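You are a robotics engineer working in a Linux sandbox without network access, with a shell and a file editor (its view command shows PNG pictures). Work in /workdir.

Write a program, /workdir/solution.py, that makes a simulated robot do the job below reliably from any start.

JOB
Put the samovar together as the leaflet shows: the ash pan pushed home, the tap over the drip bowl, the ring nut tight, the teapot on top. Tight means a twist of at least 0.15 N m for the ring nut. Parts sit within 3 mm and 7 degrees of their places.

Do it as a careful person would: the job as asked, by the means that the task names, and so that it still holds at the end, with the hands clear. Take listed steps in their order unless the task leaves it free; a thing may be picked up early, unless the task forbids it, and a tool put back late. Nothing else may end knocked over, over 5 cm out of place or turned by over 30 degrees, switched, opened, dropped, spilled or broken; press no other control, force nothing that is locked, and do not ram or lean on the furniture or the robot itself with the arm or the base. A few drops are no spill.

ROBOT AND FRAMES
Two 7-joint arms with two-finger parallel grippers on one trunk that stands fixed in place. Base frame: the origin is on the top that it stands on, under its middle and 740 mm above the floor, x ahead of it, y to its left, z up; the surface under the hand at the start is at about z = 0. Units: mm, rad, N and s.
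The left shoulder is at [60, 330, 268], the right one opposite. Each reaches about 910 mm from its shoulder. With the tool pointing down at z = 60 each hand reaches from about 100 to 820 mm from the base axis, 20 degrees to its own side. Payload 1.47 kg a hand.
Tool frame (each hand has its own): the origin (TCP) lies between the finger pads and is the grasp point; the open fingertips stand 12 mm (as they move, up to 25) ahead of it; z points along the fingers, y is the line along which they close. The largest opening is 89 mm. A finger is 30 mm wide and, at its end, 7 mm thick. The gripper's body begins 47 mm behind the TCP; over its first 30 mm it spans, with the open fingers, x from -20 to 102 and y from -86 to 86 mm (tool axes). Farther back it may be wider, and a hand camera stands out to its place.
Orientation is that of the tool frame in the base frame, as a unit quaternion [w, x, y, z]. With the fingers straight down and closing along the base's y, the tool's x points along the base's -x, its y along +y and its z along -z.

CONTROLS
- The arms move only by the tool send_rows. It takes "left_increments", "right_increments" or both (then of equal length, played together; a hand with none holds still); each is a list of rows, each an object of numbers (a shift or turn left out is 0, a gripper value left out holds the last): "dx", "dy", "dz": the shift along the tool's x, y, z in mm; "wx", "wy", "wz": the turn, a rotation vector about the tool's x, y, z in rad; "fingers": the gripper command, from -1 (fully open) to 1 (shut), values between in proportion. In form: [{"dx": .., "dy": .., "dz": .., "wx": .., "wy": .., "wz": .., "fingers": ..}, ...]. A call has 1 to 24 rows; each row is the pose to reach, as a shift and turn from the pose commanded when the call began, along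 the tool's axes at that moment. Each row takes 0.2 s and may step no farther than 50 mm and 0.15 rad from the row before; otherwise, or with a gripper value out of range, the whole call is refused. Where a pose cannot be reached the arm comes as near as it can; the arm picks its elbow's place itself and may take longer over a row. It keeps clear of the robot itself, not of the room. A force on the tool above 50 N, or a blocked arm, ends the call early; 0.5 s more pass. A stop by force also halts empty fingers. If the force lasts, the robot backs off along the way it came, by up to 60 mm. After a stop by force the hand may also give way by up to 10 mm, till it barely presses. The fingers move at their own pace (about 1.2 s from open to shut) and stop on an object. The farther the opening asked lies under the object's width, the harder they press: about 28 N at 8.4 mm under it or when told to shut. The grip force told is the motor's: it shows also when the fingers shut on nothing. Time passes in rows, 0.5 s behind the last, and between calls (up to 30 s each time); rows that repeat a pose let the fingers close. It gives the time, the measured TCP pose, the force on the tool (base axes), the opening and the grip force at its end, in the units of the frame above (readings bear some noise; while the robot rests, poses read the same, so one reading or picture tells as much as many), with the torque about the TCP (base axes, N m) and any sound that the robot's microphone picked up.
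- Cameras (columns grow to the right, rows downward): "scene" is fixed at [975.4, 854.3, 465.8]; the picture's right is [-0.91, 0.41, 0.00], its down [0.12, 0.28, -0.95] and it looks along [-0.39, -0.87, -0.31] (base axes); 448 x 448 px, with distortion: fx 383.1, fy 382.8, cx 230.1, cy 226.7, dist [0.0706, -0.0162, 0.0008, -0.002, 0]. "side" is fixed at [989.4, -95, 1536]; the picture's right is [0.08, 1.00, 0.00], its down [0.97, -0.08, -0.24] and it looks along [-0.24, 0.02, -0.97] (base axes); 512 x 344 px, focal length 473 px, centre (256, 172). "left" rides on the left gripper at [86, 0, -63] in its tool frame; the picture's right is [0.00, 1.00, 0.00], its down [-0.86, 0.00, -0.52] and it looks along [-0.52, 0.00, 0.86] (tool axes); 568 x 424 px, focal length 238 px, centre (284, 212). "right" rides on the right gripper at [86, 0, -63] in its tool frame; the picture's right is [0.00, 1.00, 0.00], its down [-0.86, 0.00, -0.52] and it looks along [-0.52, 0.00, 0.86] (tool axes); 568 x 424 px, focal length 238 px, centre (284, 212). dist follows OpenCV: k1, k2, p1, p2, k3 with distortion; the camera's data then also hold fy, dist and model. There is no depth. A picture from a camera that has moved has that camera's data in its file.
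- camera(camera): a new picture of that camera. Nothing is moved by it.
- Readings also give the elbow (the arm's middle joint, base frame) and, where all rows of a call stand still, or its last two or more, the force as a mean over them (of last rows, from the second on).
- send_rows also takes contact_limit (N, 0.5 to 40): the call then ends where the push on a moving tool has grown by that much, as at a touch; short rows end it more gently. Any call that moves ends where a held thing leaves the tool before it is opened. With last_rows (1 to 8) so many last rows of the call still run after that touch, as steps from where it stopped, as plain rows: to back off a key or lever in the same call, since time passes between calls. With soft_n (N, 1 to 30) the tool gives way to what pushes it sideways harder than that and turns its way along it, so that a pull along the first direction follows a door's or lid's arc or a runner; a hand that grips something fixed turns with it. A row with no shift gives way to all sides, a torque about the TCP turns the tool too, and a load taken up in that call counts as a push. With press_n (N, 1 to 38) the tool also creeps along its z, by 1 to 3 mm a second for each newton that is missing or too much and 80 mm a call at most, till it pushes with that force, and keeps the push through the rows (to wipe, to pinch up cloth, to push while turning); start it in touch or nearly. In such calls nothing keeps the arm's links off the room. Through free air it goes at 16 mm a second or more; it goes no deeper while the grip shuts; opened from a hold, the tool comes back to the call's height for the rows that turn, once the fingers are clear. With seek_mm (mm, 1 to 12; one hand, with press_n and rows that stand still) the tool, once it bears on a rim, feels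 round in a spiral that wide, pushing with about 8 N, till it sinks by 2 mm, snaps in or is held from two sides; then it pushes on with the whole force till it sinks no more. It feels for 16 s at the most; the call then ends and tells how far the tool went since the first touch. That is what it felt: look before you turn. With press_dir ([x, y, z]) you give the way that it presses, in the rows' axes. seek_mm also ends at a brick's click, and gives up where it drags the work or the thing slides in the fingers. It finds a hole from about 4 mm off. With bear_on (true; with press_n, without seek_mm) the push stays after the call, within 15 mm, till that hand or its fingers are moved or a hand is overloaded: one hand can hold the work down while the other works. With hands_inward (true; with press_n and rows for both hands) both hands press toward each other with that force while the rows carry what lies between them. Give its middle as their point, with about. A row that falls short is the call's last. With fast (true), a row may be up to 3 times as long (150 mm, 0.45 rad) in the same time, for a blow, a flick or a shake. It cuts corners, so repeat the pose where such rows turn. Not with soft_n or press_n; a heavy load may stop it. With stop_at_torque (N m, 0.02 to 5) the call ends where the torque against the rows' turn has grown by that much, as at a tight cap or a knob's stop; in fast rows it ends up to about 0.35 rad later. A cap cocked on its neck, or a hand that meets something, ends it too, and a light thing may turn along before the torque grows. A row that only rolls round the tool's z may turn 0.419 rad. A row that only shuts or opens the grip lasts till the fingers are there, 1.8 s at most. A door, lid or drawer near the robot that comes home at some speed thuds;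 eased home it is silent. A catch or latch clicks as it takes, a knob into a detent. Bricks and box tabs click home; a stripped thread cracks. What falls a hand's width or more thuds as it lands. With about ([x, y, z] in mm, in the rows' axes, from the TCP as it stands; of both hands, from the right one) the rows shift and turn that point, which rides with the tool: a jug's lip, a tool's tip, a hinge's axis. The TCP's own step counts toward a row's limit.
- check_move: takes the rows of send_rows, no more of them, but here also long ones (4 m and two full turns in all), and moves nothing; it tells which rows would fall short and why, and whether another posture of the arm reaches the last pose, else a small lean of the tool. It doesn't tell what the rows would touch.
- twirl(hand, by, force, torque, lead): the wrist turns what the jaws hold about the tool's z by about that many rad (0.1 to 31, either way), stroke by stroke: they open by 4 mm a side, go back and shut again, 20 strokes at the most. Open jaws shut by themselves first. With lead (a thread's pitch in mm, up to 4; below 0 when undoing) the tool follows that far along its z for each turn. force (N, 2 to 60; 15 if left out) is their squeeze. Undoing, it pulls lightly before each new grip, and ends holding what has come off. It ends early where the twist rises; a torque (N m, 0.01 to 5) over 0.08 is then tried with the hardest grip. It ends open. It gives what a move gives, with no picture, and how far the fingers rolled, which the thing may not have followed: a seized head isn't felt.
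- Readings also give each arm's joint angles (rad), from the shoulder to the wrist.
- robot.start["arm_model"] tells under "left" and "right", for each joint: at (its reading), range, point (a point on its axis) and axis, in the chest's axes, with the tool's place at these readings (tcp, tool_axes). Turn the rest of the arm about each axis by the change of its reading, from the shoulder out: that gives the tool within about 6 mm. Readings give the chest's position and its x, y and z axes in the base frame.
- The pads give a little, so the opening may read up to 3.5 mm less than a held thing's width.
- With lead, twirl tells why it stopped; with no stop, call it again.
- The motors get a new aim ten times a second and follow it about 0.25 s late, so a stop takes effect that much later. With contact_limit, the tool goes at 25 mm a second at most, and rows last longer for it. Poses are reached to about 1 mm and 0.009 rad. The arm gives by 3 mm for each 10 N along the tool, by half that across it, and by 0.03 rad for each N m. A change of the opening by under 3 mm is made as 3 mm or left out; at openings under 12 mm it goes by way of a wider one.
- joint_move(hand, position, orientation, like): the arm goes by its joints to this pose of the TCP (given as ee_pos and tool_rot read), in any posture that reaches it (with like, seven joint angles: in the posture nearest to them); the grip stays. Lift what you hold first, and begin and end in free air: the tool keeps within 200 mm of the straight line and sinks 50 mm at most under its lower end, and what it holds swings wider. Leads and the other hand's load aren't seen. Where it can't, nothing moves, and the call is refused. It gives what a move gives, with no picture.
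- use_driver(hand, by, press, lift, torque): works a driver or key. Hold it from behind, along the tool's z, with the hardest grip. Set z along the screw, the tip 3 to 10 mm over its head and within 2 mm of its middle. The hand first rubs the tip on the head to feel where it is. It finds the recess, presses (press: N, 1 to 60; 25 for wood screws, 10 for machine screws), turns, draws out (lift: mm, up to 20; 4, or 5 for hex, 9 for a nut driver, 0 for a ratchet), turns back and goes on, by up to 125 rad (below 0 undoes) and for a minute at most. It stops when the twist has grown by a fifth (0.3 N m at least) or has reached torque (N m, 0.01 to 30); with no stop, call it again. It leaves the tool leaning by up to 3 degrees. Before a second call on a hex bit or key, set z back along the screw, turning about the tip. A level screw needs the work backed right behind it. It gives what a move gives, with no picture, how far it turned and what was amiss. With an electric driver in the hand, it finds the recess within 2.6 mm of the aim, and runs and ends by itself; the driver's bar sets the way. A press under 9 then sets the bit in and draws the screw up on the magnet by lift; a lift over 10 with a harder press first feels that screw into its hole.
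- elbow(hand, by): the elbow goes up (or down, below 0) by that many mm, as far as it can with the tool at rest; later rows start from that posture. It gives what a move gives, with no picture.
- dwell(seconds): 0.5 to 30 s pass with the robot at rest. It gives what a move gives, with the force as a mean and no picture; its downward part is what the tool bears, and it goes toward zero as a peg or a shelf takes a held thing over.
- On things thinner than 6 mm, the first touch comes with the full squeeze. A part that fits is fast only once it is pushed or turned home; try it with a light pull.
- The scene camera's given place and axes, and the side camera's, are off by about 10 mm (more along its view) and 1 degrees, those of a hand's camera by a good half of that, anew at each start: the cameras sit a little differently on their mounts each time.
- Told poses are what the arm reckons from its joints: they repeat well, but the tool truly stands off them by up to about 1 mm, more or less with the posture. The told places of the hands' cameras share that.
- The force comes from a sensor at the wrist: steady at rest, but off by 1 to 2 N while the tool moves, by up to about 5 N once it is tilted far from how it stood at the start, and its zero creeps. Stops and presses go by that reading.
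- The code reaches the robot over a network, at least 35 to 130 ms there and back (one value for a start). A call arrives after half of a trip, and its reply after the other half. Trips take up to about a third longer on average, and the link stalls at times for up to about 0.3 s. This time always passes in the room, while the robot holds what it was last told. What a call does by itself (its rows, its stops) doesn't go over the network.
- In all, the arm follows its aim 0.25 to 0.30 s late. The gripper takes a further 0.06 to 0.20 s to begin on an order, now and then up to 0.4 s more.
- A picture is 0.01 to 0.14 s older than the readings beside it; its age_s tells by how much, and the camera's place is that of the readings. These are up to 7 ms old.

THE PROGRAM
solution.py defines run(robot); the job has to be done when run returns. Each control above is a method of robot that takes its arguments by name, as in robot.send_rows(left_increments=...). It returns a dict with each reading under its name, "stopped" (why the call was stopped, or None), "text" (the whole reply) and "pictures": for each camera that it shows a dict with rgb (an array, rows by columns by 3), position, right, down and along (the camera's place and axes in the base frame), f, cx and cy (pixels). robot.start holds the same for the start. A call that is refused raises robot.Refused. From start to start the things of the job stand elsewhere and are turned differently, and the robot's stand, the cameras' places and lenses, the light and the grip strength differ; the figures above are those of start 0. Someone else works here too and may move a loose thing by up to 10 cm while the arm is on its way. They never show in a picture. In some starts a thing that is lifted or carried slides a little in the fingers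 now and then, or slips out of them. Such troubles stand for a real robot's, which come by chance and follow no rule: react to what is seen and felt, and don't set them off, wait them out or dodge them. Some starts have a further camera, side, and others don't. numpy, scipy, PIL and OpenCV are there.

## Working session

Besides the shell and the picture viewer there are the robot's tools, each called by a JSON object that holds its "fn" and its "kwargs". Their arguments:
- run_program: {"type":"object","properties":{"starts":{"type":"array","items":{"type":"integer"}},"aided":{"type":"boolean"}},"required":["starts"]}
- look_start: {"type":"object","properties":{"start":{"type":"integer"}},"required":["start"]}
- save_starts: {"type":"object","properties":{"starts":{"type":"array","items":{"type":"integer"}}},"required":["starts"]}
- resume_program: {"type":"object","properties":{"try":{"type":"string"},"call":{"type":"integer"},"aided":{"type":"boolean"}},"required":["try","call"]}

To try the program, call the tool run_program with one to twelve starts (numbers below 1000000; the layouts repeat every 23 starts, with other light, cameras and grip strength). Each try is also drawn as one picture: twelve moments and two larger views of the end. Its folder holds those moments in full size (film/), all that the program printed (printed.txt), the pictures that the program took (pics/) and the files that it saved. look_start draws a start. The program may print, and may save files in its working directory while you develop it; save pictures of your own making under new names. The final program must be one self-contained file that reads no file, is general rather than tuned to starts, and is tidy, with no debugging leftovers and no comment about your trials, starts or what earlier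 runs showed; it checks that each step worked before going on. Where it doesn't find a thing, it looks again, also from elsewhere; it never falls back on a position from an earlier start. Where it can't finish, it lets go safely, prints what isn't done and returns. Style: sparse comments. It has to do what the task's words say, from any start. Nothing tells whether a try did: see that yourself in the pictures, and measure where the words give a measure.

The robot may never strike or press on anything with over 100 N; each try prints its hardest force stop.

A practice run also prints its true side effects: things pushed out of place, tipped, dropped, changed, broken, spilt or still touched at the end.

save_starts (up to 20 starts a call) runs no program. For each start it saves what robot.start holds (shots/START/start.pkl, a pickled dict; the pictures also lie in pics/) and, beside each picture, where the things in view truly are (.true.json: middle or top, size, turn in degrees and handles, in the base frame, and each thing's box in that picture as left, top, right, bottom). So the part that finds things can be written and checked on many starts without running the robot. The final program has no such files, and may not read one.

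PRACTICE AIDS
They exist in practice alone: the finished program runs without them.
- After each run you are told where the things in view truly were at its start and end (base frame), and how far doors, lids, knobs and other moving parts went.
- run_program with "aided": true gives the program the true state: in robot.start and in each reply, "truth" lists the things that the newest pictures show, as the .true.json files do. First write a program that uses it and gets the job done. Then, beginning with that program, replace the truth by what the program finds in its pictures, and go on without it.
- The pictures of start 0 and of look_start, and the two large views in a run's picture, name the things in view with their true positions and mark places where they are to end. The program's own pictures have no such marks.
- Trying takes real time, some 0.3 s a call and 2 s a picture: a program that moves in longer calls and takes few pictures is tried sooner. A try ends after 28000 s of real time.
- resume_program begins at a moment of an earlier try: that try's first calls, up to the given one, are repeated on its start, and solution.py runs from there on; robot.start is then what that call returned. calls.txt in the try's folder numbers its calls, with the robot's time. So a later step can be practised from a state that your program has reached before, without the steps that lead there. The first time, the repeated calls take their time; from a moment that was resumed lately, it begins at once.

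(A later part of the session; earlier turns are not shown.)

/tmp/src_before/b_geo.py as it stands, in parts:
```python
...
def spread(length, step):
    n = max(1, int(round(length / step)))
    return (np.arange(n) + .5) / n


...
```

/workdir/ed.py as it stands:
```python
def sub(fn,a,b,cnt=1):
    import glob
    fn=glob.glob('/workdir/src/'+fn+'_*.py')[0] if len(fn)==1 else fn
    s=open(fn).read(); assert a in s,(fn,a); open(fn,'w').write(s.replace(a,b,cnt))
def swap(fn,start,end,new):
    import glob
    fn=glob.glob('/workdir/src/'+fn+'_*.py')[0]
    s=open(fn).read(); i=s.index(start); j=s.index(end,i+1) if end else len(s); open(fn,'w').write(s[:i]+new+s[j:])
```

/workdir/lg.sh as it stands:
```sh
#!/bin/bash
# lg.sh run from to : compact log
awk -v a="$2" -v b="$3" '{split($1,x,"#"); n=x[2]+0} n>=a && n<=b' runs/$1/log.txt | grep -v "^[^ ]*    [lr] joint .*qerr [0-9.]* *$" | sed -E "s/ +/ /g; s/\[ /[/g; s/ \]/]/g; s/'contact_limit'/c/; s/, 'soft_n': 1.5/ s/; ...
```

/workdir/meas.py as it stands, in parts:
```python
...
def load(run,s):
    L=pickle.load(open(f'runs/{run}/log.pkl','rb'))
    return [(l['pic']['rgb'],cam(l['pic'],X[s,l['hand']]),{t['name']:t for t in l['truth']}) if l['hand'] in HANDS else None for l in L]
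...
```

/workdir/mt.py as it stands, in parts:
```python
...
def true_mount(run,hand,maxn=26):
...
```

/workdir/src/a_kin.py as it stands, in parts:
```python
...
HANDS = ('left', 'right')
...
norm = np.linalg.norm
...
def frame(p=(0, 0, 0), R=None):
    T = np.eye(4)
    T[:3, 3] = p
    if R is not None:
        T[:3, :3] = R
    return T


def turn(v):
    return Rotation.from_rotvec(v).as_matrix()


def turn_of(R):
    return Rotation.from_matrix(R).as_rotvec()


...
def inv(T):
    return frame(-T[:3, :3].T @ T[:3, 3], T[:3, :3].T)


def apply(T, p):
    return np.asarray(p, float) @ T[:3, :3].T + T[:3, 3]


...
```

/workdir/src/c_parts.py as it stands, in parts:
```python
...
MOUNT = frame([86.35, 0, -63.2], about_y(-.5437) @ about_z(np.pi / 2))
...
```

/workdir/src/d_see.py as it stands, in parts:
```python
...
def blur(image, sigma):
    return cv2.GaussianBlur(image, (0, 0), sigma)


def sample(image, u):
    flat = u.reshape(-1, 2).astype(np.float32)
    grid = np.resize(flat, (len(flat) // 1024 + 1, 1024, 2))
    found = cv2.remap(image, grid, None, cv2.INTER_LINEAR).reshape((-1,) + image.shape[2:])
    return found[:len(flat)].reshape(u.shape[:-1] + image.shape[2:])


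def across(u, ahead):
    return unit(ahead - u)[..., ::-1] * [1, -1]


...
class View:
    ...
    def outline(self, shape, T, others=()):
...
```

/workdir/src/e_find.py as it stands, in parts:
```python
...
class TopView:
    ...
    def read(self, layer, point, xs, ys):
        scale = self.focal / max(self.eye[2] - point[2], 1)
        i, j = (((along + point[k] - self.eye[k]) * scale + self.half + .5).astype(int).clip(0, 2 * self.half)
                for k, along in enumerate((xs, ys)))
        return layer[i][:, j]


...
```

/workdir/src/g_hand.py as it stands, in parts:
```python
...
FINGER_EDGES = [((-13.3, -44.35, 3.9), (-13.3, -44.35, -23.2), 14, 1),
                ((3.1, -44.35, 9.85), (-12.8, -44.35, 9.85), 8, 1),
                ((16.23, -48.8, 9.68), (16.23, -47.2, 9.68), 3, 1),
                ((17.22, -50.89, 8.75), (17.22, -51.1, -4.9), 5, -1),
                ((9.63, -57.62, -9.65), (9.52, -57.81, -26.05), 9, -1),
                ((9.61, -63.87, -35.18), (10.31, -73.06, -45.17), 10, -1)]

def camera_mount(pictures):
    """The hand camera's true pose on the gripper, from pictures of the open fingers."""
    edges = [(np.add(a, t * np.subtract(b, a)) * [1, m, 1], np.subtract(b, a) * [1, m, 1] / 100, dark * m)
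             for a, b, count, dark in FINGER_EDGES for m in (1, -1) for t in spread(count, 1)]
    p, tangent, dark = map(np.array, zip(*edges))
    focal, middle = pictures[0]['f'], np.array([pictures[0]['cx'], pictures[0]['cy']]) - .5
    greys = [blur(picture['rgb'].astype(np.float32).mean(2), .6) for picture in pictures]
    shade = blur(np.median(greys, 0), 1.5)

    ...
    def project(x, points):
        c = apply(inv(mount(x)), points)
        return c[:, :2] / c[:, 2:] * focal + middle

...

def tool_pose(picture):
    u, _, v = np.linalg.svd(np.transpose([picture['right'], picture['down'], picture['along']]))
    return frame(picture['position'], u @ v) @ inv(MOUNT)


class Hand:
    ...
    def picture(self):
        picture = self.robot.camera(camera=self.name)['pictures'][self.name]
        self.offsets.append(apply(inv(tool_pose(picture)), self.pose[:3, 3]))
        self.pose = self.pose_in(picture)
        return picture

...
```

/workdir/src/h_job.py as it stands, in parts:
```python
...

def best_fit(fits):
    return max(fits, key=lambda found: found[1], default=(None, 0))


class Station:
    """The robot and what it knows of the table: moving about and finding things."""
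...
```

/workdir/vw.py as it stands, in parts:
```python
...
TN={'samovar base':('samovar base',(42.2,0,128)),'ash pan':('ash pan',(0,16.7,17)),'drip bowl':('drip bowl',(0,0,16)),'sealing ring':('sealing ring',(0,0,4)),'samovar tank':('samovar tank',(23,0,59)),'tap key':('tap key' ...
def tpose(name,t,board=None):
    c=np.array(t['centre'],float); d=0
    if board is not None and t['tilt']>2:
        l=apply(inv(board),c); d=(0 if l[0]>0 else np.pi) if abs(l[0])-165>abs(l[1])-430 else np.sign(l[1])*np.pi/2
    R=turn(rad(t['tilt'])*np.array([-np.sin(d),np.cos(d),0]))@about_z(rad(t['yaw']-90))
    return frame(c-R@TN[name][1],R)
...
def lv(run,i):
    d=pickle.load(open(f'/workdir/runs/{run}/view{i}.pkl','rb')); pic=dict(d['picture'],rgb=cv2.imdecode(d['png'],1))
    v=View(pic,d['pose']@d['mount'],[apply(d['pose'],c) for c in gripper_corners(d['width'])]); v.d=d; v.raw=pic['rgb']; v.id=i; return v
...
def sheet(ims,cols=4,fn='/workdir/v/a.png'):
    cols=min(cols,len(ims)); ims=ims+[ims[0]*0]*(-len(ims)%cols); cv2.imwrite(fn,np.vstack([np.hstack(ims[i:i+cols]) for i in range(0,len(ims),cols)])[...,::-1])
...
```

```bash
cd /workdir; ./lg.sh 021_start6008 20 130 190
```

```text
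51s#39 found board [580.6 175. -0.] yaw -0 tilt 0 
51s#39 found leaflet [234.9 -47.4 4.2] yaw 7 tilt 4 err [6.5 -0.1 3.4] tilt 3.6/0 yaw -0.9
51s#39 found base [550.7 174.5 12.] yaw 1 tilt 0 err [0.9 0.2 0.] tilt 0.0/0 yaw 0.9
51s#39 found ash pan [596.8 344.7 12.] yaw -118 tilt 0 err [1.5 0.8 0.] tilt 0.0/0 yaw 0.6
51s#39 found drip bowl [716. -227.7 12.] yaw -0 tilt 0 err [-40. -478.7 4.] tilt 0.0/30
51s#39 found sealing ring NONE
51s#39 found tank NONE
51s#39 found tap key NONE
51s#39 found tank lid [455.6 546.1 12.] yaw 13 tilt 0 err [0.6 1.1 0.] tilt 0.0/0 yaw 0.1
51s#39 found ring nut NONE
51s#39 found crown NONE
51s#39 found teapot [480.7 360.5 12.] yaw 0 tilt 0 err [0.7 -0.5 0.] tilt 0.0/0 yaw 0.1
51s#39 found infuser [729.1 455.9 12.] yaw 0 tilt 0 err [1.1 0.9 0.] tilt 0.0/0
51s#39 found teapot lid [716.8 571.9 12.] yaw -0 tilt 0 err [0.8 0.9 -0.5] tilt 0.0/0
51s#39 mount ash pan 
51s#39 take ash pan 
83s#40 inspect ash pan left 
88s#44 settle ash pan [16, 17] m=0.69 [597. 345. 12.] err [1.6 1. 0.] tilt 0.0/0 yaw 0.1
94s#47 l [0 0 0] at [659.7 310.1 118.] F [0.1 0.2 0.5] w 34.0 0.1 
94s#48 settle ash pan [16, 17, 18] m=0.68 [597. 345. 12.] err [1.6 0.9 0.] tilt 0.0/0 yaw 0.0
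94s#48 fit ash pan [18] m=0.67 [596.5 345.1 12.1] err [1. 1.1 0.2] tilt 0.3/0 yaw 0.1
94s#48 grasp ash pan left 
96s#49 l [-0.3 -0.1 35.3] {c: 8} at [657.5 311.8 82.8] F [-0.1 0.4 0.4] w 34.0 0.0 
99s#50 l [0.3 0.3 34.8] {c: 6} at [655.8 312. 48.2] F [0. 0.3 0.5] w 34.0 0.1 
100s#51 l [0 0 0] at [655.6 312.4 48.] F [-0.1 0.1 0.5] w 15.6 27.8 
102s#52 l [-1.1 0. -15.] at [655.9 312.5 63.6] F [0. 0.3 -0.4] w 15.6 28.2 
103s#53 l [-3.3 0. -44.9] at [655.1 312.3 108.7] F [-0.1 0.3 -0.7] w 15.6 27.8 
103s#54 held ash pan 19 [595.4 345.9 73.3] err [0.1 1.9 0.3] tilt 0.1/0 yaw 0.4 
103s#54 insert left 
110s#57 l [-0.2 0.1 -1.2] {c: 8} at [548.7 333.6 78.5] F [-0.3 0.1 -0.4] w 15.6 28.2 
110s#58 held ash pan 20 [549.6 263.6 43.6] err [0.4 -1.6 0.5] tilt 0.2/0 yaw -0.3 
110s#58 sight m=0.46 [0.4 -2.2 0.] yaw -0.1 err [1.1 -2.1 0.1] tilt 0.0/0 yaw 0.8
113s#59 l [-13.4 -0.4 16.9] {c: 8} at [548.3 319.3 62.4] F [-0.3 0.1 -0.2] w 15.6 27.9 
113s#60 held ash pan 21 [549.3 249.3 27.5] err [0.2 -1. 0.4] tilt 0.2/0 yaw -0.4 
113s#60 sight m=0.50 [1. -2.4 0.1] yaw -0.1 err [1.8 -2.3 0.1] tilt 0.0/0 yaw 0.9
113s#60 feed left 
115s#61 l [-5.2 0.6 5.2] {c: 5} at [549.2 313.5 57.8] F [-0.4 0.1 -0.3] w 15.6 27.6 
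118s#62 l [-12. -0. 0.8] {c: 2.5 s} at [549.6 301.5 57.9] F [-0.3 0.3 -0.4] w 15.6 27.7 
121s#63 l [-59.8 -0.2 6.4] {c: 6 s} at [551.3 246.3 55.8] F [-0.4 1.2 0.6] w 15.6 27.9 STOP8 Fnged by as much as was a 
122s#64 l [0 0 0] at [551.2 246.3 55.7] F [-0.4 0.4 0.5] w 24.8 0.1 
124s#65 l [0. 0. -25.] at [551.2 247.6 81.] F [-0.4 0.1 0.4] w 24.8 0.0 
125s#66 l [0. -0. -45.] at [550.7 251.2 125.8] F [-0.4 0.3 0.5] w 24.8 0.1 
125s#66 measure ash pan 
135s#71 sight m=0.57 [1.4 0.2 0.2] yaw -0.9 err [1.9 -0.2 0.3] tilt 0.1/0 yaw 0.1
135s#71 fit ash pan [22, 23] m=0.67 [551.8 178. 19.9] err [0.8 0.7 -0.1] tilt 0.0/0 yaw -0.1
135s#71 fit ash pan [22, 23] m=0.68 [551.7 178. 20.4] err [0.8 0.8 0.3] tilt 0.3/0 yaw -0.2
135s#71 MEASURED ash pan True [0. 0.1 0.1] ang 0.2 true [1.2 -1. 0.5] 0 err [0.8 0.7 -0.4] tilt 0.1/0 yaw -0.1
135s#71 mount drip bowl 
135s#71 take drip bowl 
140s#72 inspect drip bowl right 
145s#77 settle drip bowl [24, 25] m=0.24 [715.6 -230.9 9.] err [-40.6 -478.6 0.7] tilt 12.0/30
145s#77 SETBACK inspect the drip bowl is not where it was
145s#77 mount drip bowl 
145s#77 locate drip bowl 
145s#77 search drip bowl 
154s#83 find drip bowl NONE
154s#83 measure drip bowl 
161s#87 sight m=0.22 [0. 0. 0.] yaw 0.0 err [2. -0.3 0.] tilt 0.0/0 yaw 0.1
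161s#87 fit drip bowl [29, 30] m=0.17 [658.8 180.3 19.4] err [-97.2 -70.7 11.4] tilt 0.0/30
161s#87 fit drip bowl [29, 30] m=0.38 [658.9 182.9 -1.2] err [-95.1 -66.4 -9.4] tilt 9.5/30
161s#87 fit drip bowl [29, 30] m=0.12 [660.5 179.8 30.1] err [-95.8 -80.5 19.1] tilt 35.8/30
161s#87 fit drip bowl [29, 30] m=0.17 [662.5 169.4 18.9] err [-89.3 -79.7 10.3] tilt 16.7/30
161s#87 fit drip bowl [29, 30] m=0.57 [657.8 188.7 -9.2] err [-94.1 -61.6 -17.7] tilt 14.9/30
161s#87 fit drip bowl [29, 30] m=0.26 [660.1 178.4 4.2] err [-96.3 -67.8 -4.5] tilt 17.6/30
161s#87 fit drip bowl [29, 30] m=0.04 [658.8 175.4 32.2] err [-103.2 -79.6 22.5] tilt 26.7/30
161s#87 SETBACK measure the drip bowl is not in its place
161s#87 survey 
164s#88 l [0 0 0] at [310.4 459.8 517.8] F [-0.1 0.3 0.5] w 88.8 0.1 
166s#89 r [0 0 0] at [655.4 127. 122.7] F [0.2 -0.3 -0.2] w 88.8 0.0 
206s#122 found board [580.6 175. -0.] yaw -0 tilt 0 
206s#122 found leaflet [234.9 -47.4 4.2] yaw 7 tilt 4 err [6.5 -0.1 3.4] tilt 3.6/0 yaw -0.9
206s#122 found base [551.8 174.7 12.] yaw 0 tilt 0 err [2. -0.3 0.] tilt 0.0/0 yaw 0.1
206s#122 found drip bowl [717.4 -226.5 10.8] yaw -0 tilt 4 err [-38.8 -478.7 2.7] tilt 4.3/30
206s#122 found sealing ring NONE
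206s#122 found tank NONE
206s#122 found tap key NONE
206s#122 found tank lid [455.5 546.1 12.] yaw 13 tilt 0 err [0.5 1.1 0.] tilt 0.0/0 yaw 0.1
206s#122 found ring nut NONE
206s#122 found crown NONE
206s#122 found teapot [480.5 360.5 12.] yaw 0 tilt 0 err [0.5 -0.5 0.] tilt 0.0/0 yaw 0.2
206s#122 found infuser [729.2 455.9 12.] yaw 0 tilt 0 err [1.2 0.9 0.] tilt 0.0/0
206s#122 found teapot lid [716.9 572. 12.] yaw 0 tilt 0 err [0.9 1. -0.5] tilt 0.0/0
206s#122 take drip bowl 
206s#122 inspect drip bowl right 
246s#128 settle drip bowl [47, 48] m=0.17 [716.4 -225.8 12.] err [-39.6 -476.8 4.] tilt 0.0/30
246s#128 SETBACK inspect the drip bowl is not where it was
246s#128 mount drip bowl 
246s#128 locate drip bowl 
246s#128 search drip bowl 
```

```bash
cd /workdir; cat vw.py; ls runs/021_start6008 | head -20; python3 - <<'E'
import pickle,numpy as np,glob
np.set_printoptions(precision=3,suppress=True,linewidth=200)
for f in sorted(glob.glob('src/[a-z]_*.py')): exec(open(f).read())
for r in sorted(glob.glob('runs/021_*')):
  for i in (0,9):
    v=pickle.load(open(f'{r}/view{i}.pkl','rb')); D=inv(MOUNT)@v['mount']
    print(r,v['hand'],D[:3,3],np.degrees(turn_of(D[:3,:3])),v['picture'])
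E
```

```text
import glob,pickle,sys,json,os,time
for f in sorted(glob.glob('/workdir/src/[a-z]_*.py')): exec(compile(open(f).read(),f,'exec'))
np.set_printoptions(precision=1,suppress=True,linewidth=170)
TN={'samovar base':('samovar base',(42.2,0,128)),'ash pan':('ash pan',(0,16.7,17)),'drip bowl':('drip bowl',(0,0,16)),'sealing ring':('sealing ring',(0,0,4)),'samovar tank':('samovar tank',(23,0,59)),'tap key':('tap key',(0,0,26)),'tank lid':('tank lid',(0,0,15)),'ring nut':('ring nut',(0,0,9)),'crown':('samovar crown',(0,0,20)),'teapot':('small teapot',(0,0,33)),'infuser':('tea infuser',(0,0,23)),'teapot lid':('teapot lid',(0,0,21.5)),'leaflet':('samovar leaflet',(0,0,132.5))}
def tpose(name,t,board=None):
    c=np.array(t['centre'],float); d=0
    if board is not None and t['tilt']>2:
        l=apply(inv(board),c); d=(0 if l[0]>0 else np.pi) if abs(l[0])-165>abs(l[1])-430 else np.sign(l[1])*np.pi/2
    R=turn(rad(t['tilt'])*np.array([-np.sin(d),np.cos(d),0]))@about_z(rad(t['yaw']-90))
    return frame(c-R@TN[name][1],R)
_b,_p=make_parts(); PARTS={p.name:p for p in [_b,*_p,*make_fixtures()]}
def P(n): return [p for k,p in PARTS.items() if k==n or k.endswith(' '+n) or (n=='cap' and k=='teapot lid')][0]
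def lv(run,i):
    d=pickle.load(open(f'/workdir/runs/{run}/view{i}.pkl','rb')); pic=dict(d['picture'],rgb=cv2.imdecode(d['png'],1))
    v=View(pic,d['pose']@d['mount'],[apply(d['pose'],c) for c in gripper_corners(d['width'])]); v.d=d; v.raw=pic['rgb']; v.id=i; return v
def tp(v,n): p=P(n); return tpose(p.name,v.d['truth'][TN[p.name][0]])
def zoom(v,c,span,over=(),size=400,step=2.5,up=True):
    u=v.project(np.array(c,float)); k=size/(span*v.focal/apply(v.back,c)[2])
    d=v.project(np.array(c,float)+UP)-u; a=-np.pi/2-np.arctan2(d[1],d[0]) if up and norm(d)*norm(v.eye-c)/v.focal>.3 else 0
    A=k*np.array([[np.cos(a),-np.sin(a)],[np.sin(a),np.cos(a)]]); M=np.c_[A,size/2-A@u]
    im=cv2.warpAffine((255*(v.raw/255)**.7).astype(np.uint8),M,(size,size),flags=cv2.INTER_CUBIC)
    for sh,T in over:
        p,t,w=sh.outline(apply(inv(T),v.eye),step)
        for q,b in zip(v.project(apply(T,p))@A.T+M[:,2],w): cv2.circle(im,(int(q[0]+.5),int(q[1]+.5)),1,(0,255,0) if b==1 else (0,255,255),-1)
    cv2.putText(im,str(getattr(v,'id','')),(3,14),0,.5,(255,0,255)); return im
def sheet(ims,cols=4,fn='/workdir/v/a.png'):
    cols=min(cols,len(ims)); ims=ims+[ims[0]*0]*(-len(ims)%cols); cv2.imwrite(fn,np.vstack([np.hstack(ims[i:i+cols]) for i in range(0,len(ims),cols)])[...,::-1])
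SURVEYS=['008_start1016','008_start1027','008_start1030']+[os.path.basename(r) for r in sorted(glob.glob('/workdir/runs/009*'))]
def survey(run):
    views=[lv(run,i) for i in range(14 if run<'010' else 16)]; T={}
    for v in views: T.update(v.d['truth'] or {})
    for t in T.values(): t.setdefault('tilt',0)
    d=T['turkish delight box']['centre']; board=frame([d[0]+294,d[1]-285,0])
    poses={n:tpose(n,T[k[0]],board) for n,k in TN.items() if k[0] in T}; poses['board']=board
    return views,poses,T
def closeups(name,runs=None,maxd=260,loose=True):
    """(run,i,dist,elev) of logged views that show the part near"""
    out=[]; p=P(name)
    for r in runs or sorted(glob.glob('/workdir/runs/008*')):
        r=os.path.basename(r)
        for i in range(14,400):
            f=f'/workdir/runs/{r}/view{i}.pkl'
            if not os.path.exists(f): break
            d=pickle.load(open(f,'rb')); t=(d['truth'] or {}).get(TN[p.name][0])
            if not t or t.get('tilt',0)>1 or (loose and t['centre'][2]>75): continue
            C=d['pose']@d['mount']; c=apply(inv(C),t['centre'])
            if norm(c)<maxd and abs(c[0])<.7*c[2] and -.6*c[2]<c[1]<.2*c[2] and d['load']!=p.name: out.append((r,i,round(norm(c)),round(np.degrees(np.arcsin(unit(C[:3,3]-t['centre'])[2])))))
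    return out
calls.txt
film
film.png
log.txt
pics
printed.txt
solution.py
view0.pkl
view1.pkl
view10.pkl
view100.pkl
view101.pkl
view102.pkl
view103.pkl
view104.pkl
view105.pkl
view106.pkl
view107.pkl
view108.pkl
view109.pkl
runs/021_start6003 left [ 3.549 -6.157 -3.004] [-0.447 -0.267  0.076] {'f': 237.5, 'cx': 284.0, 'cy': 212.0}
runs/021_start6003 right [3.528 0.676 0.923] [-0.695  0.192 -0.314] {'f': 237.5, 'cx': 284.0, 'cy': 212.0}
runs/021_start6008 left [-1.624  2.403 -3.802] [-0.27  -0.711  0.088] {'f': 237.5, 'cx': 284.0, 'cy': 212.0}
runs/021_start6008 right [ 8.542 -3.87   4.758] [ 0.702 -0.014  0.442] {'f': 237.5, 'cx': 284.0, 'cy': 212.0}
runs/021_start6011 left [ 4.349  1.422 -7.381] [ 0.085 -0.14   0.48 ] {'f': 237.5, 'cx': 284.0, 'cy': 212.0}
runs/021_start6011 right [-1.206 -4.28  -5.399] [-0.126 -0.407 -0.043] {'f': 237.5, 'cx': 284.0, 'cy': 212.0}
runs/021_start6012 left [-4.917  0.571  7.235] [-0.356 -0.052  0.256] {'f': 237.5, 'cx': 284.0, 'cy': 212.0}
runs/021_start6012 right [0.309 0.665 0.804] [ 0.635 -0.097  0.531] {'f': 237.5, 'cx': 284.0, 'cy': 212.0}
runs/021_start6017 left [0.163 3.927 4.403] [ 0.18  -0.018  1.004] {'f': 237.5, 'cx': 284.0, 'cy': 212.0}
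runs/021_start6017 right [-2.158 -7.093 -8.226] [ 0.282 -0.203  0.114] {'f': 237.5, 'cx': 284.0, 'cy': 212.0}
runs/021_start6018 left [ 4.074  0.164 -4.616] [ 0.452 -0.695 -0.68 ] {'f': 237.5, 'cx': 284.0, 'cy': 212.0}
runs/021_start6018 right [ 0.269 -3.035 -3.723] [-0.299 -0.323  0.274] {'f': 237.5, 'cx': 284.0, 'cy': 212.0}
runs/021_start6021 left [ 4.669 -4.689 -3.065] [-0.269  0.144  0.542] {'f': 237.5, 'cx': 284.0, 'cy': 212.0}
runs/021_start6021 right [  1.939  -6.33  -10.348] [-0.317  0.101 -0.609] {'f': 237.5, 'cx': 284.0, 'cy': 212.0}
runs/021_start6022 left [ 1.076 -3.228 -1.178] [ 0.078  0.537 -0.151] {'f': 237.5, 'cx': 284.0, 'cy': 212.0}
runs/021_start6022 right [-1.937  5.484 -2.756] [-0.042 -0.07  -0.001] {'f': 237.5, 'cx': 284.0, 'cy': 212.0}
```

```bash
cd /workdir; export OMP_NUM_THREADS=1; cat > /tmp/a.py <<'E'
exec(open('vw.py').read())
r='021_start6008'
ims=[]
for i in (8,9,10,12,13,14):
    v=lv(r,i); im=v.raw.copy()
    print(i,v.d['hand'],v.eye,v.d['width'],v.raw.mean())
    for n,k in TN.items():
        t=(v.d['truth'] or {}).get(k[0])
        if t and n!='leaflet':
            T=tpose(n,dict(t,tilt=0)); p,_,w=PARTS[n].shape.outline(apply(inv(T),v.eye),5)
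            for q in v.project(apply(T,p)): cv2.circle(im,(int(q[0]+.5),int(q[1]+.5)),0,(0,255,0),-1)
    for a,b,c,d in FINGER_EDGES:
        for m in (1,-1):
            u=v.project(apply(v.d['pose'],np.array([a,b])*[1,m,1])); cv2.line(im,tuple(np.int32(u[0]+.5)),tuple(np.int32(u[1]+.5)),(255,0,0),1)
    ims.append(im)
sheet(ims,2)
E
python3 /tmp/a.py
```

```text
8 right [ 396.7 -468.4  574.6] 88.7 101.77455930551865
9 right [ 331.6 -308.2  564.6] 88.7 109.22388359243512
10 right [ 435.5 -121.8  465.2] 88.7 117.01223120958456
12 right [ 609.  -490.2  415.3] 88.7 114.78428669501284
13 right [ 701.5 -328.4  394.6] 88.7 100.73636809061918
14 right [ 701.7 -100.7  395.7] 88.7 110.68575050934538
```

View /workdir/v/a.png

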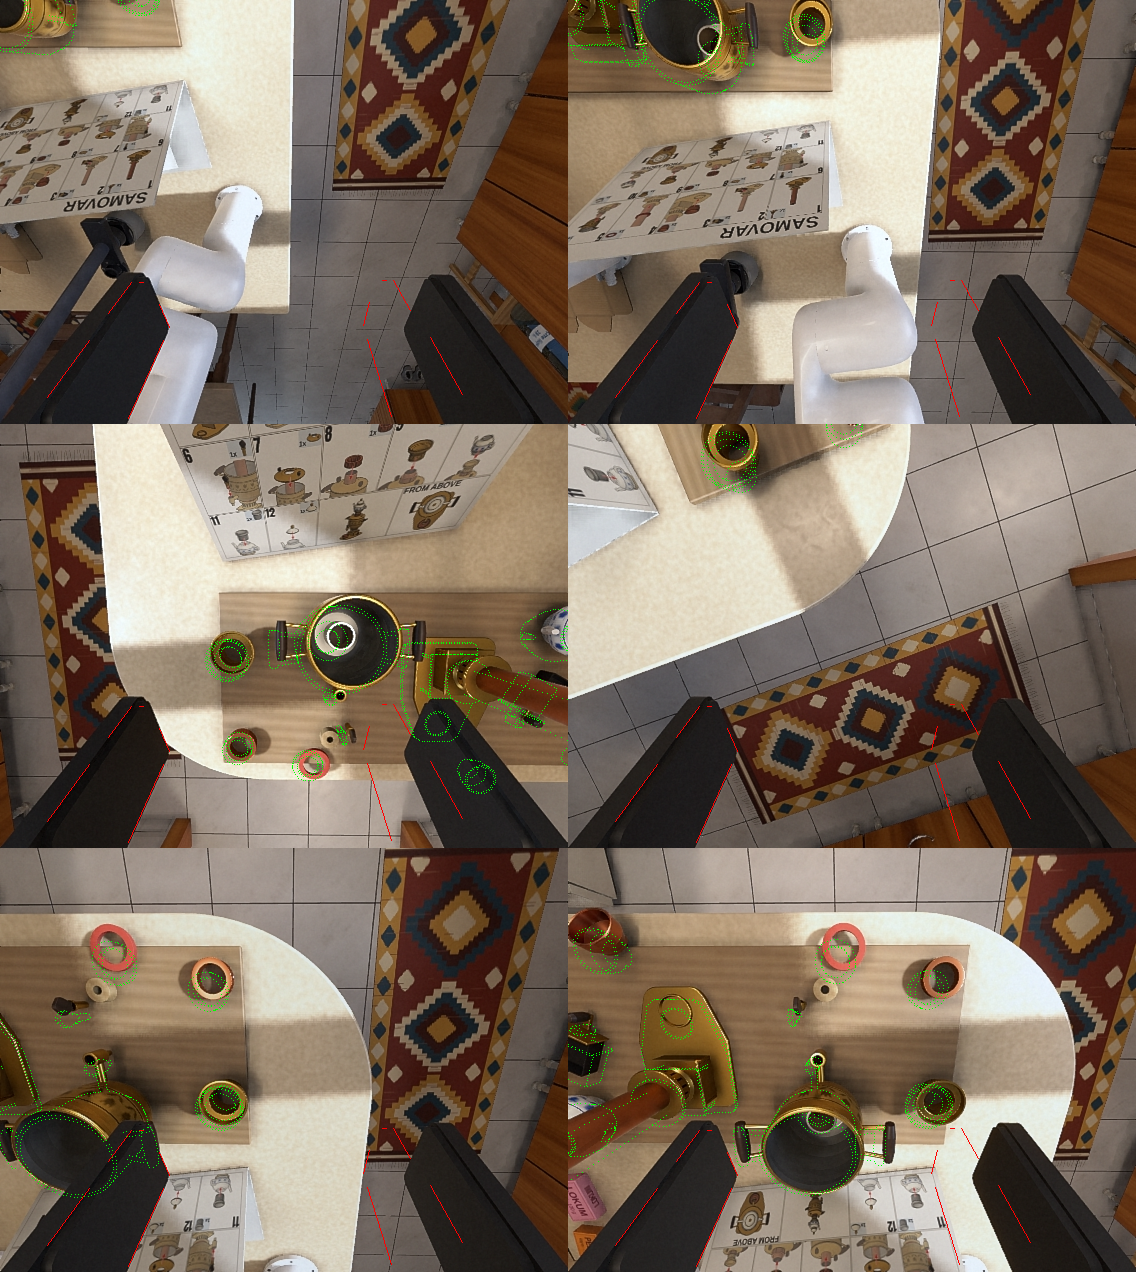

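```bash
cd /workdir; export OMP_NUM_THREADS=1; cat mt.py | head -40; ls -d runs/0* | wc -l; ls runs/ | cut -c1-3 | uniq -c | tr '\n' ' '; ls shots | wc -l; du -sh runs; df -h /workdir | tail -1
```

```text
from vw import *
def true_mount(run,hand,maxn=26):
    data=[]
    for i in range(200):
        f=f'runs/{run}/view{i}.pkl'
        if not os.path.exists(f): break
        d=pickle.load(open(f,'rb'))
        if d['hand']!=hand or d['load'] or not d['truth']: continue
        v=lv(run,i); objs=[]
        for n,k in TN.items():
            t=d['truth'].get(k[0])
            if t and n!='leaflet' and t.get('tilt',0)<1 and t['centre'][2]<145 and (n=='samovar base' or t['centre'][2]<75):
                T=tpose(n,dict(t,tilt=0))
                if abs(T[2,3]-12)<2: T[2,3]=12; objs.append((PARTS[n].shape,T))
        data.append((v,objs))
        if len(data)>=maxn: break
    m0=data[0][0].d['mount']; x=np.zeros(6)
    def place(x):
        for v,_ in data:
            C=v.d['pose']@m0@frame(x[:3],turn(x[3:]/100)); v.eye,v.back=C[:3,3],inv(C)
    for b in (4,3,2,1.3,1,1):
        place(x); obs=[]
        for v,objs in data:
            for k,(sh,T) in enumerate(objs):
                if not v.shows(apply(T,sh.centre)[None])[0]: continue
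                p,t,w=v.outline(sh,T,objs[:k]+objs[k+1:])
                if len(p):
                    n,o,s=v.edges(p,t,b); obs.append((v,p,v.project(p)+n*o[:,None],n,np.sqrt(w*s)))
        def res(x):
            place(x); return np.concatenate([((v.project(p)-u)*n).sum(1)*w for v,p,u,n,w in obs])
        x=x+1.3*(least_squares(res,x).x-x)
    return x
if __name__=='__main__':
  for run in sys.argv[1:]:
    out=[]
    for h in HANDS:
        x=true_mount(run,h); out.append(f'{h[0]} {x[:3]} {np.degrees(x[3:]/100).round(2).tolist()}')
    print(run,*out,flush=True)
78
      1 003       1 004       4 005       2 006       3 007       3 008      10 009      12 010       1 011       1 012       1 013       1 014       3 015       8 016       8 017       2 018       1 019       8 020       8 021 23
5.1G	runs
/dev/vda        252G  6.7G   75G   9% /
```

```bash
cd /workdir; export OMP_NUM_THREADS=1; grep -n "def sample" -A8 src/d_see.py; grep -n "def across" -A5 src/d_see.py; cp src/g_hand.py /tmp/g_old.py; cat > /tmp/e.py <<'E'
from ed import *
swap('g',"def camera_mount(","def tool_pose(",'''def dark_edges(grey, u, n, reach):
    """Where the picture rises from dark most steeply across the pixels u, and whether it does so clearly."""
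    offset, i = np.arange(-reach - 1, reach + 1.1, .5), np.arange(len(u))
    profile = sample(grey, u[:, None] + offset[:, None] * n[:, None])
    rise = profile[:, 2:] - profile[:, :-2]
    k = (rise * np.exp(-(profile[:, :-2] - 90).clip(0) / 30))[:, 1:-1].argmax(1) + 1
    k = (k + (rise[i, k + 1] > rise[i, k])).clip(1, rise.shape[1] - 2)
    a, b, c = rise[i, k - 1], rise[i, k], rise[i, k + 1]
    peak = offset[k + 1] + .25 * ((c - a) / np.maximum(2 * b - a - c, 1e-3)).clip(-2, 2)
    return u + n * peak[:, None], (b > 8) & (b >= a) & (b >= c) & (u[:, 1] < len(grey) - 4)


def camera_mount(pictures):
    """The hand camera's true pose on the gripper, from pictures of the open fingers."""
    edges = [(np.add(a, t * np.subtract(b, a)) * [1, m, 1], np.subtract(b, a) * [1, m, 1] / 100, dark * m)
             for a, b, count, dark in FINGER_EDGES for m in (1, -1) for t in spread(count, 1)]
    p, tangent, dark = map(np.array, zip(*edges))
    focal, middle = pictures[0]['f'], np.array([pictures[0]['cx'], pictures[0]['cy']]) - .5
    greys = [blur(picture['rgb'].astype(np.float32).mean(2), .6) for picture in pictures]
    shade = blur(np.median(greys, 0), 1.5)

    def mount(x):
        return MOUNT @ frame(x[:3], turn(x[3:6] / 100))

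    def project(x, points):
        c = apply(inv(mount(x)), points)
        return c[:, :2] / c[:, 2:] * focal + middle

    def outward(x):
        u = project(x, p)
        return u, across(u, project(x, p + tangent)) * dark[:, None]

    def stands_out(x):
        u, n = outward(x)
        inner, outer = sample(shade, u - 4 * n), sample(shade, u + 4 * n)
        return np.mean((outer - inner) / (outer + inner + 10) * (outer > 0))

    def refined(x):
        for reach in (10, 6, 4, 2.5, 2):
            u, n = outward(x)
            found, sure = map(np.array, zip(*(dark_edges(grey, u, n, reach) for grey in greys)))
            k = np.nonzero(sure)[1]
            result = least_squares(lambda x: np.r_[((project(x, p)[k] - found[sure]) * n[k]).sum(1) + x[6],
                                                   x * [.05, .05, .05, .5, .5, .5, 3]],
                                   x, loss='soft_l1' if reach > 3 else 'cauchy', f_scale=reach / 8)
            x = result.x
        return mount(x), (abs(result.fun) < .6).sum()

    guesses = [np.r_[shift, 0, 0, 0, 0] for shift in product(np.arange(-18, 19, 1.8), repeat=3)]
    return best_fit(map(refined, sorted(guesses, key=stands_out)[-6:]))[0]


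''')
s=open('src/h_job.py').read()
f='''def best_fit(fits):
    return max(fits, key=lambda found: found[1], default=(None, 0))


'''
assert f in s; open('src/h_job.py','w').write(s.replace(f,''))
sub('g',"def dark_edges(",f+"def dark_edges(")
E
PYTHONPATH=. python3 /tmp/e.py; cat > cm.py <<'E'
from vw import *
np.set_printoptions(precision=2)
_bf=best_fit
def best_fit(f):
    f=list(f); ALL[:]=[x[1] for x in f]; return _bf(f)
ALL=[]
import vw; vw.best_fit=best_fit
for r in sorted(glob.glob('runs/01[5-7]_*')+glob.glob('runs/02*_*')+glob.glob('runs/010*'))[int(sys.argv[1])::2]:
    if not os.path.exists(r+'/view15.pkl'): continue
    ds=[pickle.load(open(f'{r}/view{i}.pkl','rb')) for i in range(16)]
    for h in HANDS:
        d=[x for x in ds if x['hand']==h and x['call']<45]
        t=time.time(); M=camera_mount([dict(x['picture'],rgb=cv2.imdecode(x['png'],1)) for x in d])
        D=inv(d[0]['mount'])@M; E=inv(MOUNT)@M
        print(r[5:],h[0],len(d),E[:3,3],'change %.2f %.3f'%(norm(D[:3,3]),np.degrees(norm(turn_of(D[:3,:3])))),[int(a) for a in ALL],'%.1fs'%(time.time()-t),flush=True)
E
python3 cm.py 0 > o1.txt & python3 cm.py 1 > o2.txt; wait; cat o1.txt o2.txt | sort
```

```text
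16:def sample(image, u):
17-    flat = u.reshape(-1, 2).astype(np.float32)
18-    grid = np.resize(flat, (len(flat) // 1024 + 1, 1024, 2))
19-    found = cv2.remap(image, grid, None, cv2.INTER_LINEAR).reshape((-1,) + image.shape[2:])
20-    return found[:len(flat)].reshape(u.shape[:-1] + image.shape[2:])
21-
22-
23-def across(u, ahead):
24-    return unit(ahead - u)[..., ::-1] * [1, -1]
23:def across(u, ahead):
24-    return unit(ahead - u)[..., ::-1] * [1, -1]
25-
26-
27-def edge_tensor(rgb, mask):
28-    grey = rgb.mean(2)
010_start2070 l 8 [5.11 4.88 2.24] change 0.04 0.021 [615, 614, 615, 614, 613, 614] 1.5s
010_start2070 r 8 [6.62 0.4  4.02] change 0.04 0.021 [568, 569, 568, 570, 573, 571] 1.6s
010_start2071 l 8 [ 1.39 -3.23 -0.24] change 0.02 0.015 [630, 631, 631, 631, 629, 630] 1.5s
010_start2071 r 8 [-5.5   2.68  7.31] change 0.02 0.015 [595, 596, 595, 593, 594, 595] 1.6s
010_start2073 l 8 [ 9.51 -0.26  1.2 ] change 0.02 0.010 [593, 590, 595, 593, 591, 593] 1.6s
010_start2073 r 8 [-7.05  1.18  2.36] change 0.05 0.025 [607, 607, 607, 606, 606, 606] 1.5s
010_start2075 l 8 [-2.67  4.11  2.98] change 0.02 0.011 [614, 612, 614, 612, 614, 613] 1.6s
010_start2075 r 8 [  0.97   0.24 -11.59] change 0.02 0.009 [698, 696, 701, 701, 698, 699] 1.5s
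010_start2077 l 8 [ 3.8  -4.32  3.81] change 0.04 0.019 [592, 591, 592, 591, 591, 592] 1.5s
010_start2077 r 8 [-0.14  0.8  -7.28] change 0.13 0.058 [682, 684, 684, 684, 685, 684] 1.5s
010_start2079 l 8 [-2.81  5.26  8.89] change 0.07 0.036 [580, 579, 581, 583, 579, 579] 1.5s
010_start2079 r 8 [-1.51 -3.58  0.71] change 0.06 0.033 [568, 568, 568, 569, 569, 569] 1.6s
010_start2080 l 8 [ 5.62 -1.85  1.89] change 0.11 0.047 [598, 598, 598, 598, 598, 598] 1.6s
010_start2080 r 8 [ 5.81  1.19 -6.54] change 0.02 0.008 [673, 673, 673, 675, 677, 675] 1.7s
010_start2084 l 8 [-6.29  0.84  3.24] change 0.02 0.009 [611, 609, 610, 611, 609, 609] 1.6s
010_start2084 r 8 [ -0.02  -8.11 -14.47] change 0.11 0.056 [666, 674, 672, 666, 666, 674] 1.7s
010_start2088 l 8 [  1.75  -1.96 -13.09] change 0.03 0.014 [724, 725, 724, 724, 725, 725] 1.6s
010_start2088 r 8 [-6.58  2.55 -0.66] change 0.02 0.010 [613, 612, 608, 615, 612, 613] 1.8s
010_start2089 l 8 [ 1.79 -3.25 12.83] change 0.00 0.002 [574, 574, 574, 574, 575, 573] 1.6s
010_start2089 r 8 [ 2.51 -2.19  9.58] change 0.07 0.034 [565, 562, 562, 563, 563, 562] 1.6s
010_start2090 l 8 [ 1.55 -4.82  3.12] change 0.07 0.033 [596, 596, 595, 595, 596, 596] 1.4s
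010_start2090 r 8 [-0.14  4.19  1.25] change 0.02 0.012 [617, 618, 619, 619, 621, 620] 1.7s
010_start2092 l 8 [-0.28 -1.4  -3.75] change 0.02 0.011 [649, 652, 651, 652, 651, 656] 1.4s
010_start2092 r 8 [ 5.38 -3.24  4.99] change 0.05 0.026 [579, 579, 579, 580, 580, 578] 1.5s
015_start3013 l 8 [ 4.52 -2.73 -5.3 ] change 0.02 0.009 [672, 673, 673, 674, 673, 674] 1.6s
015_start3013 r 8 [-1.37 -0.83  9.26] change 0.01 0.005 [587, 587, 587, 587, 587, 588] 1.5s
015_start3017 l 8 [-0.98 -9.44  1.37] change 0.03 0.011 [573, 580, 581, 573, 581, 572] 1.5s
015_start3017 r 8 [-3.69 -2.26 -6.14] change 0.03 0.013 [633, 636, 638, 636, 634, 636] 1.5s
015_start3022 l 8 [ 1.88 -0.42  2.63] change 0.03 0.016 [580, 578, 581, 580, 580, 580] 1.4s
015_start3022 r 8 [-2.82  0.76  7.97] change 0.11 0.063 [528, 528, 525, 530, 525, 526] 1.4s
016_start4003 l 8 [  2.8   -2.35 -12.53] change 0.03 0.011 [694, 695, 694, 693, 695, 693] 1.5s
016_start4003 r 8 [-7.36  6.28  2.36] change 0.05 0.023 [547, 551, 551, 546, 550, 547] 1.4s
016_start4007 l 8 [  1.95  -0.87 -14.38] change 0.03 0.015 [712, 710, 711, 712, 712, 709] 1.5s
016_start4007 r 8 [ 3.07  0.79 -6.95] change 0.09 0.043 [671, 676, 674, 673, 670, 673] 1.6s
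016_start4008 l 8 [-0.71 -3.36 -2.28] change 0.01 0.005 [625, 626, 626, 626, 627, 626] 1.5s
016_start4008 r 8 [5.7  0.29 2.61] change 0.06 0.029 [586, 592, 587, 589, 596, 588] 2.0s
016_start4010 l 8 [ 1.01 -1.3   9.63] change 0.08 0.046 [578, 579, 579, 576, 579, 578] 1.6s
016_start4010 r 8 [-1.88  5.54  9.59] change 0.05 0.024 [574, 575, 573, 572, 573, 575] 1.6s
016_start4016 l 8 [ 1.17 -4.99 -3.75] change 0.01 0.004 [628, 629, 628, 627, 628, 629] 1.6s
016_start4016 r 8 [-1.67 -0.35  1.  ] change 0.03 0.016 [598, 598, 595, 597, 597, 159] 1.6s
016_start4017 l 8 [ 0.24 -2.53  8.26] change 0.07 0.035 [581, 580, 582, 582, 582, 581] 1.5s
016_start4017 r 8 [ 3.91 -6.35 -0.13] change 0.06 0.029 [558, 557, 559, 557, 559, 558] 1.5s
016_start4020 l 8 [-0.92 -1.26  3.82] change 0.02 0.016 [576, 577, 574, 571, 569, 575] 1.4s
016_start4020 r 8 [ 4.38  0.45 -6.37] change 0.01 0.008 [686, 687, 688, 687, 688, 687] 1.6s
016_start4021 l 8 [-1.66  6.3  -3.15] change 0.03 0.015 [708, 710, 710, 708, 710, 709] 1.4s
016_start4021 r 8 [-2.    4.75 -8.72] change 0.00 0.002 [714, 712, 714, 712, 714, 712] 1.7s
017_start5015 l 8 [-2.25  3.29  2.69] change 0.01 0.008 [627, 627, 626, 625, 627, 627] 1.4s
017_start5015 r 8 [-0.1   2.01  4.75] change 0.05 0.026 [563, 563, 563, 563, 563, 563] 1.7s
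017_start5017 l 8 [ -3.42  -4.64 -13.91] change 0.04 0.019 [713, 715, 716, 713, 715, 713] 1.6s
017_start5017 r 8 [ 0.93 -4.93  3.81] change 0.02 0.013 [575, 575, 574, 575, 575, 575] 1.8s
017_start5024 l 8 [ 3.01  2.92 -9.14] change 0.04 0.022 [712, 712, 713, 712, 713, 712] 1.5s
017_start5024 r 8 [-1.24  2.   -1.68] change 0.02 0.014 [649, 648, 646, 647, 652, 650] 1.7s
017_start5028 l 8 [ 0.19 -8.77 -5.63] change 0.01 0.006 [603, 603, 603, 602, 603, 603] 1.7s
017_start5028 r 8 [ 3.1  -3.88 13.46] change 0.11 0.070 [493, 489, 490, 488, 489, 491] 1.5s
017_start5032 l 8 [ 5.84 -1.48  1.05] change 0.02 0.014 [602, 595, 601, 603, 601, 603] 1.7s
017_start5032 r 8 [-0.06 -4.34 12.6 ] change 0.02 0.011 [540, 540, 541, 541, 541, 541] 1.4s
017_start5033 l 8 [-2.3   0.55  1.36] change 0.04 0.028 [602, 603, 603, 601, 601, 601] 1.5s
017_start5033 r 8 [ 0.28  2.88 -4.65] change 0.03 0.018 [678, 676, 677, 686, 677, 679] 1.7s
017_start5034 l 8 [ 1.75 -0.67 -7.56] change 0.13 0.059 [725, 725, 726, 724, 726, 725] 1.5s
017_start5034 r 8 [ 3.17 -1.89 14.11] change 0.14 0.064 [508, 511, 509, 512, 509, 511] 1.4s
017_start5036 l 8 [ 2.34 -0.28 -6.65] change 0.03 0.012 [683, 683, 684, 684, 684, 684] 1.6s
017_start5036 r 8 [-2.15 -5.73  0.62] change 0.05 0.029 [576, 578, 581, 576, 579, 577] 1.4s
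020_start5018 l 8 [2.25 6.44 5.29] change 0.09 0.044 [607, 606, 606, 605, 606, 606] 1.5s
020_start5018 r 8 [  4.53   0.97 -14.47] change 0.10 0.049 [660, 651, 651, 656, 647, 655] 1.4s
020_start5021 l 8 [ 2.97  2.88 -8.7 ] change 0.01 0.005 [736, 736, 736, 736, 736, 736] 1.8s
020_start5021 r 8 [0.35 1.91 4.08] change 0.01 0.006 [587, 590, 587, 588, 586, 587] 1.5s
020_start5025 l 8 [ 4.29 -3.02 10.01] change 0.01 0.004 [549, 552, 552, 552, 553, 551] 1.4s
020_start5025 r 8 [ 2.91 -2.74  4.9 ] change 0.08 0.035 [562, 564, 560, 563, 563, 563] 1.5s
020_start5026 l 8 [ 1.95 -3.29  2.74] change 0.01 0.008 [571, 572, 569, 573, 569, 572] 1.6s
020_start5026 r 8 [-2.66 -1.63  4.48] change 0.03 0.019 [564, 563, 563, 563, 564, 564] 1.5s
020_start5027 l 8 [-2.7  -0.35 -1.33] change 0.03 0.015 [665, 664, 666, 665, 665, 664] 1.7s
020_start5027 r 8 [ 2.42 -1.11  6.46] change 0.04 0.021 [552, 550, 548, 548, 551, 553] 1.6s
020_start5030 l 8 [ 5.63 -1.17  1.28] change 0.04 0.023 [599, 599, 597, 598, 600, 597] 1.4s
020_start5030 r 8 [  3.77  -0.38 -12.58] change 0.18 0.076 [676, 676, 675, 675, 674, 676] 1.4s
020_start5031 l 8 [ 6.95  0.58 11.41] change 0.04 0.020 [501, 501, 501, 503, 501, 500] 1.5s
020_start5031 r 8 [ 1.97 -0.92  3.22] change 0.06 0.028 [573, 574, 573, 573, 575, 572] 1.5s
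020_start5035 l 8 [ 2.14 -1.86 -8.53] change 0.08 0.037 [710, 710, 708, 708, 710, 709] 1.5s
020_start5035 r 8 [0.55 6.04 4.65] change 0.01 0.003 [608, 603, 606, 609, 609, 609] 1.8s
021_start6003 l 8 [ 3.55 -6.15 -3.  ] change 0.01 0.013 [617, 616, 617, 618, 617, 616] 1.6s
021_start6003 r 8 [3.5  0.68 0.92] change 0.03 0.013 [577, 585, 580, 579, 575, 574] 1.7s
021_start6008 l 8 [-1.62  2.39 -3.8 ] change 0.01 0.006 [659, 661, 662, 661, 662, 661] 1.7s
021_start6008 r 8 [-1.32  4.28 23.15] change 22.40 1.103 [59, 40, 414, 291, 299, 291] 1.7s
021_start6011 l 8 [ 4.21  1.44 -7.4 ] change 0.14 0.063 [721, 721, 723, 722, 722, 721] 1.7s
021_start6011 r 8 [-1.22 -4.3  -5.38] change 0.03 0.015 [631, 631, 630, 630, 630, 631] 1.8s
021_start6012 l 8 [-4.84  0.6   7.21] change 0.09 0.043 [590, 590, 592, 590, 592, 589] 1.5s
021_start6012 r 8 [0.35 0.69 0.79] change 0.05 0.022 [564, 561, 565, 562, 68, 566] 1.7s
021_start6017 l 8 [0.2  3.94 4.4 ] change 0.04 0.019 [603, 603, 603, 604, 603, 603] 1.7s
021_start6017 r 8 [-2.04 -7.1  -8.23] change 0.12 0.053 [597, 598, 597, 598, 599, 598] 1.6s
021_start6018 l 8 [ 4.08  0.17 -4.61] change 0.01 0.005 [660, 661, 661, 660, 660, 659] 1.6s
021_start6018 r 8 [ 0.28 -3.04 -3.72] change 0.01 0.007 [605, 606, 603, 605, 604, 604] 1.7s
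021_start6021 l 8 [ 4.71 -4.69 -3.06] change 0.04 0.019 [627, 626, 627, 625, 625, 627] 1.8s
021_start6021 r 8 [  1.9   -6.36 -10.32] change 0.05 0.024 [636, 635, 630, 629, 634, 635] 1.5s
021_start6022 l 8 [ 1.09 -3.23 -1.17] change 0.02 0.006 [612, 612, 611, 611, 612, 611] 1.6s
021_start6022 r 8 [-1.96  5.52 -2.78] change 0.04 0.028 [636, 633, 639, 642, 633, 638] 1.6s
```

```bash
cd /workdir; export OMP_NUM_THREADS=1; cat > /tmp/e.py <<'E'
from ed import *
sub('g',"    guesses = [np.r_[shift, 0, 0, 0, 0] for shift in product(np.arange(-18, 19, 1.8), repeat=3)]\n    return best_fit(map(refined, sorted(guesses, key=stands_out)[-6:]))[0]",
"    sideways = np.linspace(-16, 16, 21)\n    guesses = [np.r_[shift, 0, 0, 0, 0] for shift in product(sideways, sideways, np.linspace(-32, 32, 33))]\n    return best_fit(map(refined, sorted(guesses, key=stands_out)[-8:]))[0]")
sub('g',"x * [.05, .05, .05, .5, .5, .5, 3]]","x * [.05, .05, .03, .5, .5, .5, 3]]")
E
PYTHONPATH=. python3 /tmp/e.py; cat > /tmp/a.py <<'E'
exec(open('mt.py').read().split('if __name__')[0])
np.set_printoptions(precision=2)
import vw
r='021_start6008'
ds=[pickle.load(open(f'runs/{r}/view{i}.pkl','rb')) for i in range(16)]
d=[x for x in ds if x['hand']=='right']
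_bf=vw.best_fit
def bf(f):
    f=list(f); print([int(x[1]) for x in f]); return _bf(f)
vw.best_fit=bf
t=time.time(); M=camera_mount([dict(x['picture'],rgb=cv2.imdecode(x['png'],1)) for x in d]); print(time.time()-t)
E=inv(MOUNT)@M; print(E[:3,3],np.degrees(turn_of(E[:3,:3])))
_lv=lv
def lv(run,i):
    v=_lv(run,i); v.d['mount']=M; return v
x=true_mount(r,'right'); print(x[:3],np.degrees(x[3:]/100))
E
PYTHONPATH=. python3 /tmp/a.py; python3 mt.py 021_start6003 021_start6011
```

```text
021_start6003 l [-0.3  0.3  0.4] [0.1, 0.09, -0.09] r [-0.3 -0.1  0.3] [0.04, 0.09, -0.06]
021_start6011 l [0.  0.8 0.3] [0.17, 0.08, -0.08] r [-0.9  0.1  1.4] [0.01, 0.21, -0.13]Traceback (most recent call last):
  File "/tmp/a.py", line 1, in <module>
    exec(open('mt.py').read().split('if __name__')[0])
    ~~~~^^^^^^^^^^^^^^^^^^^^^^^^^^^^^^^^^^^^^^^^^^^^^^
  File "<string>", line 1, in <module>
  File "/workdir/vw.py", line 2, in <module>
    for f in sorted(glob.glob('/workdir/src/[a-z]_*.py')): exec(compile(open(f).read(),f,'exec'))
                                                           ~~~~^^^^^^^^^^^^^^^^^^^^^^^^^^^^^^^^^^
  File "/workdir/src/a_kin.py", line 11, in <module>
    import cv2
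ModuleNotFoundError: No module named 'cv2'
```

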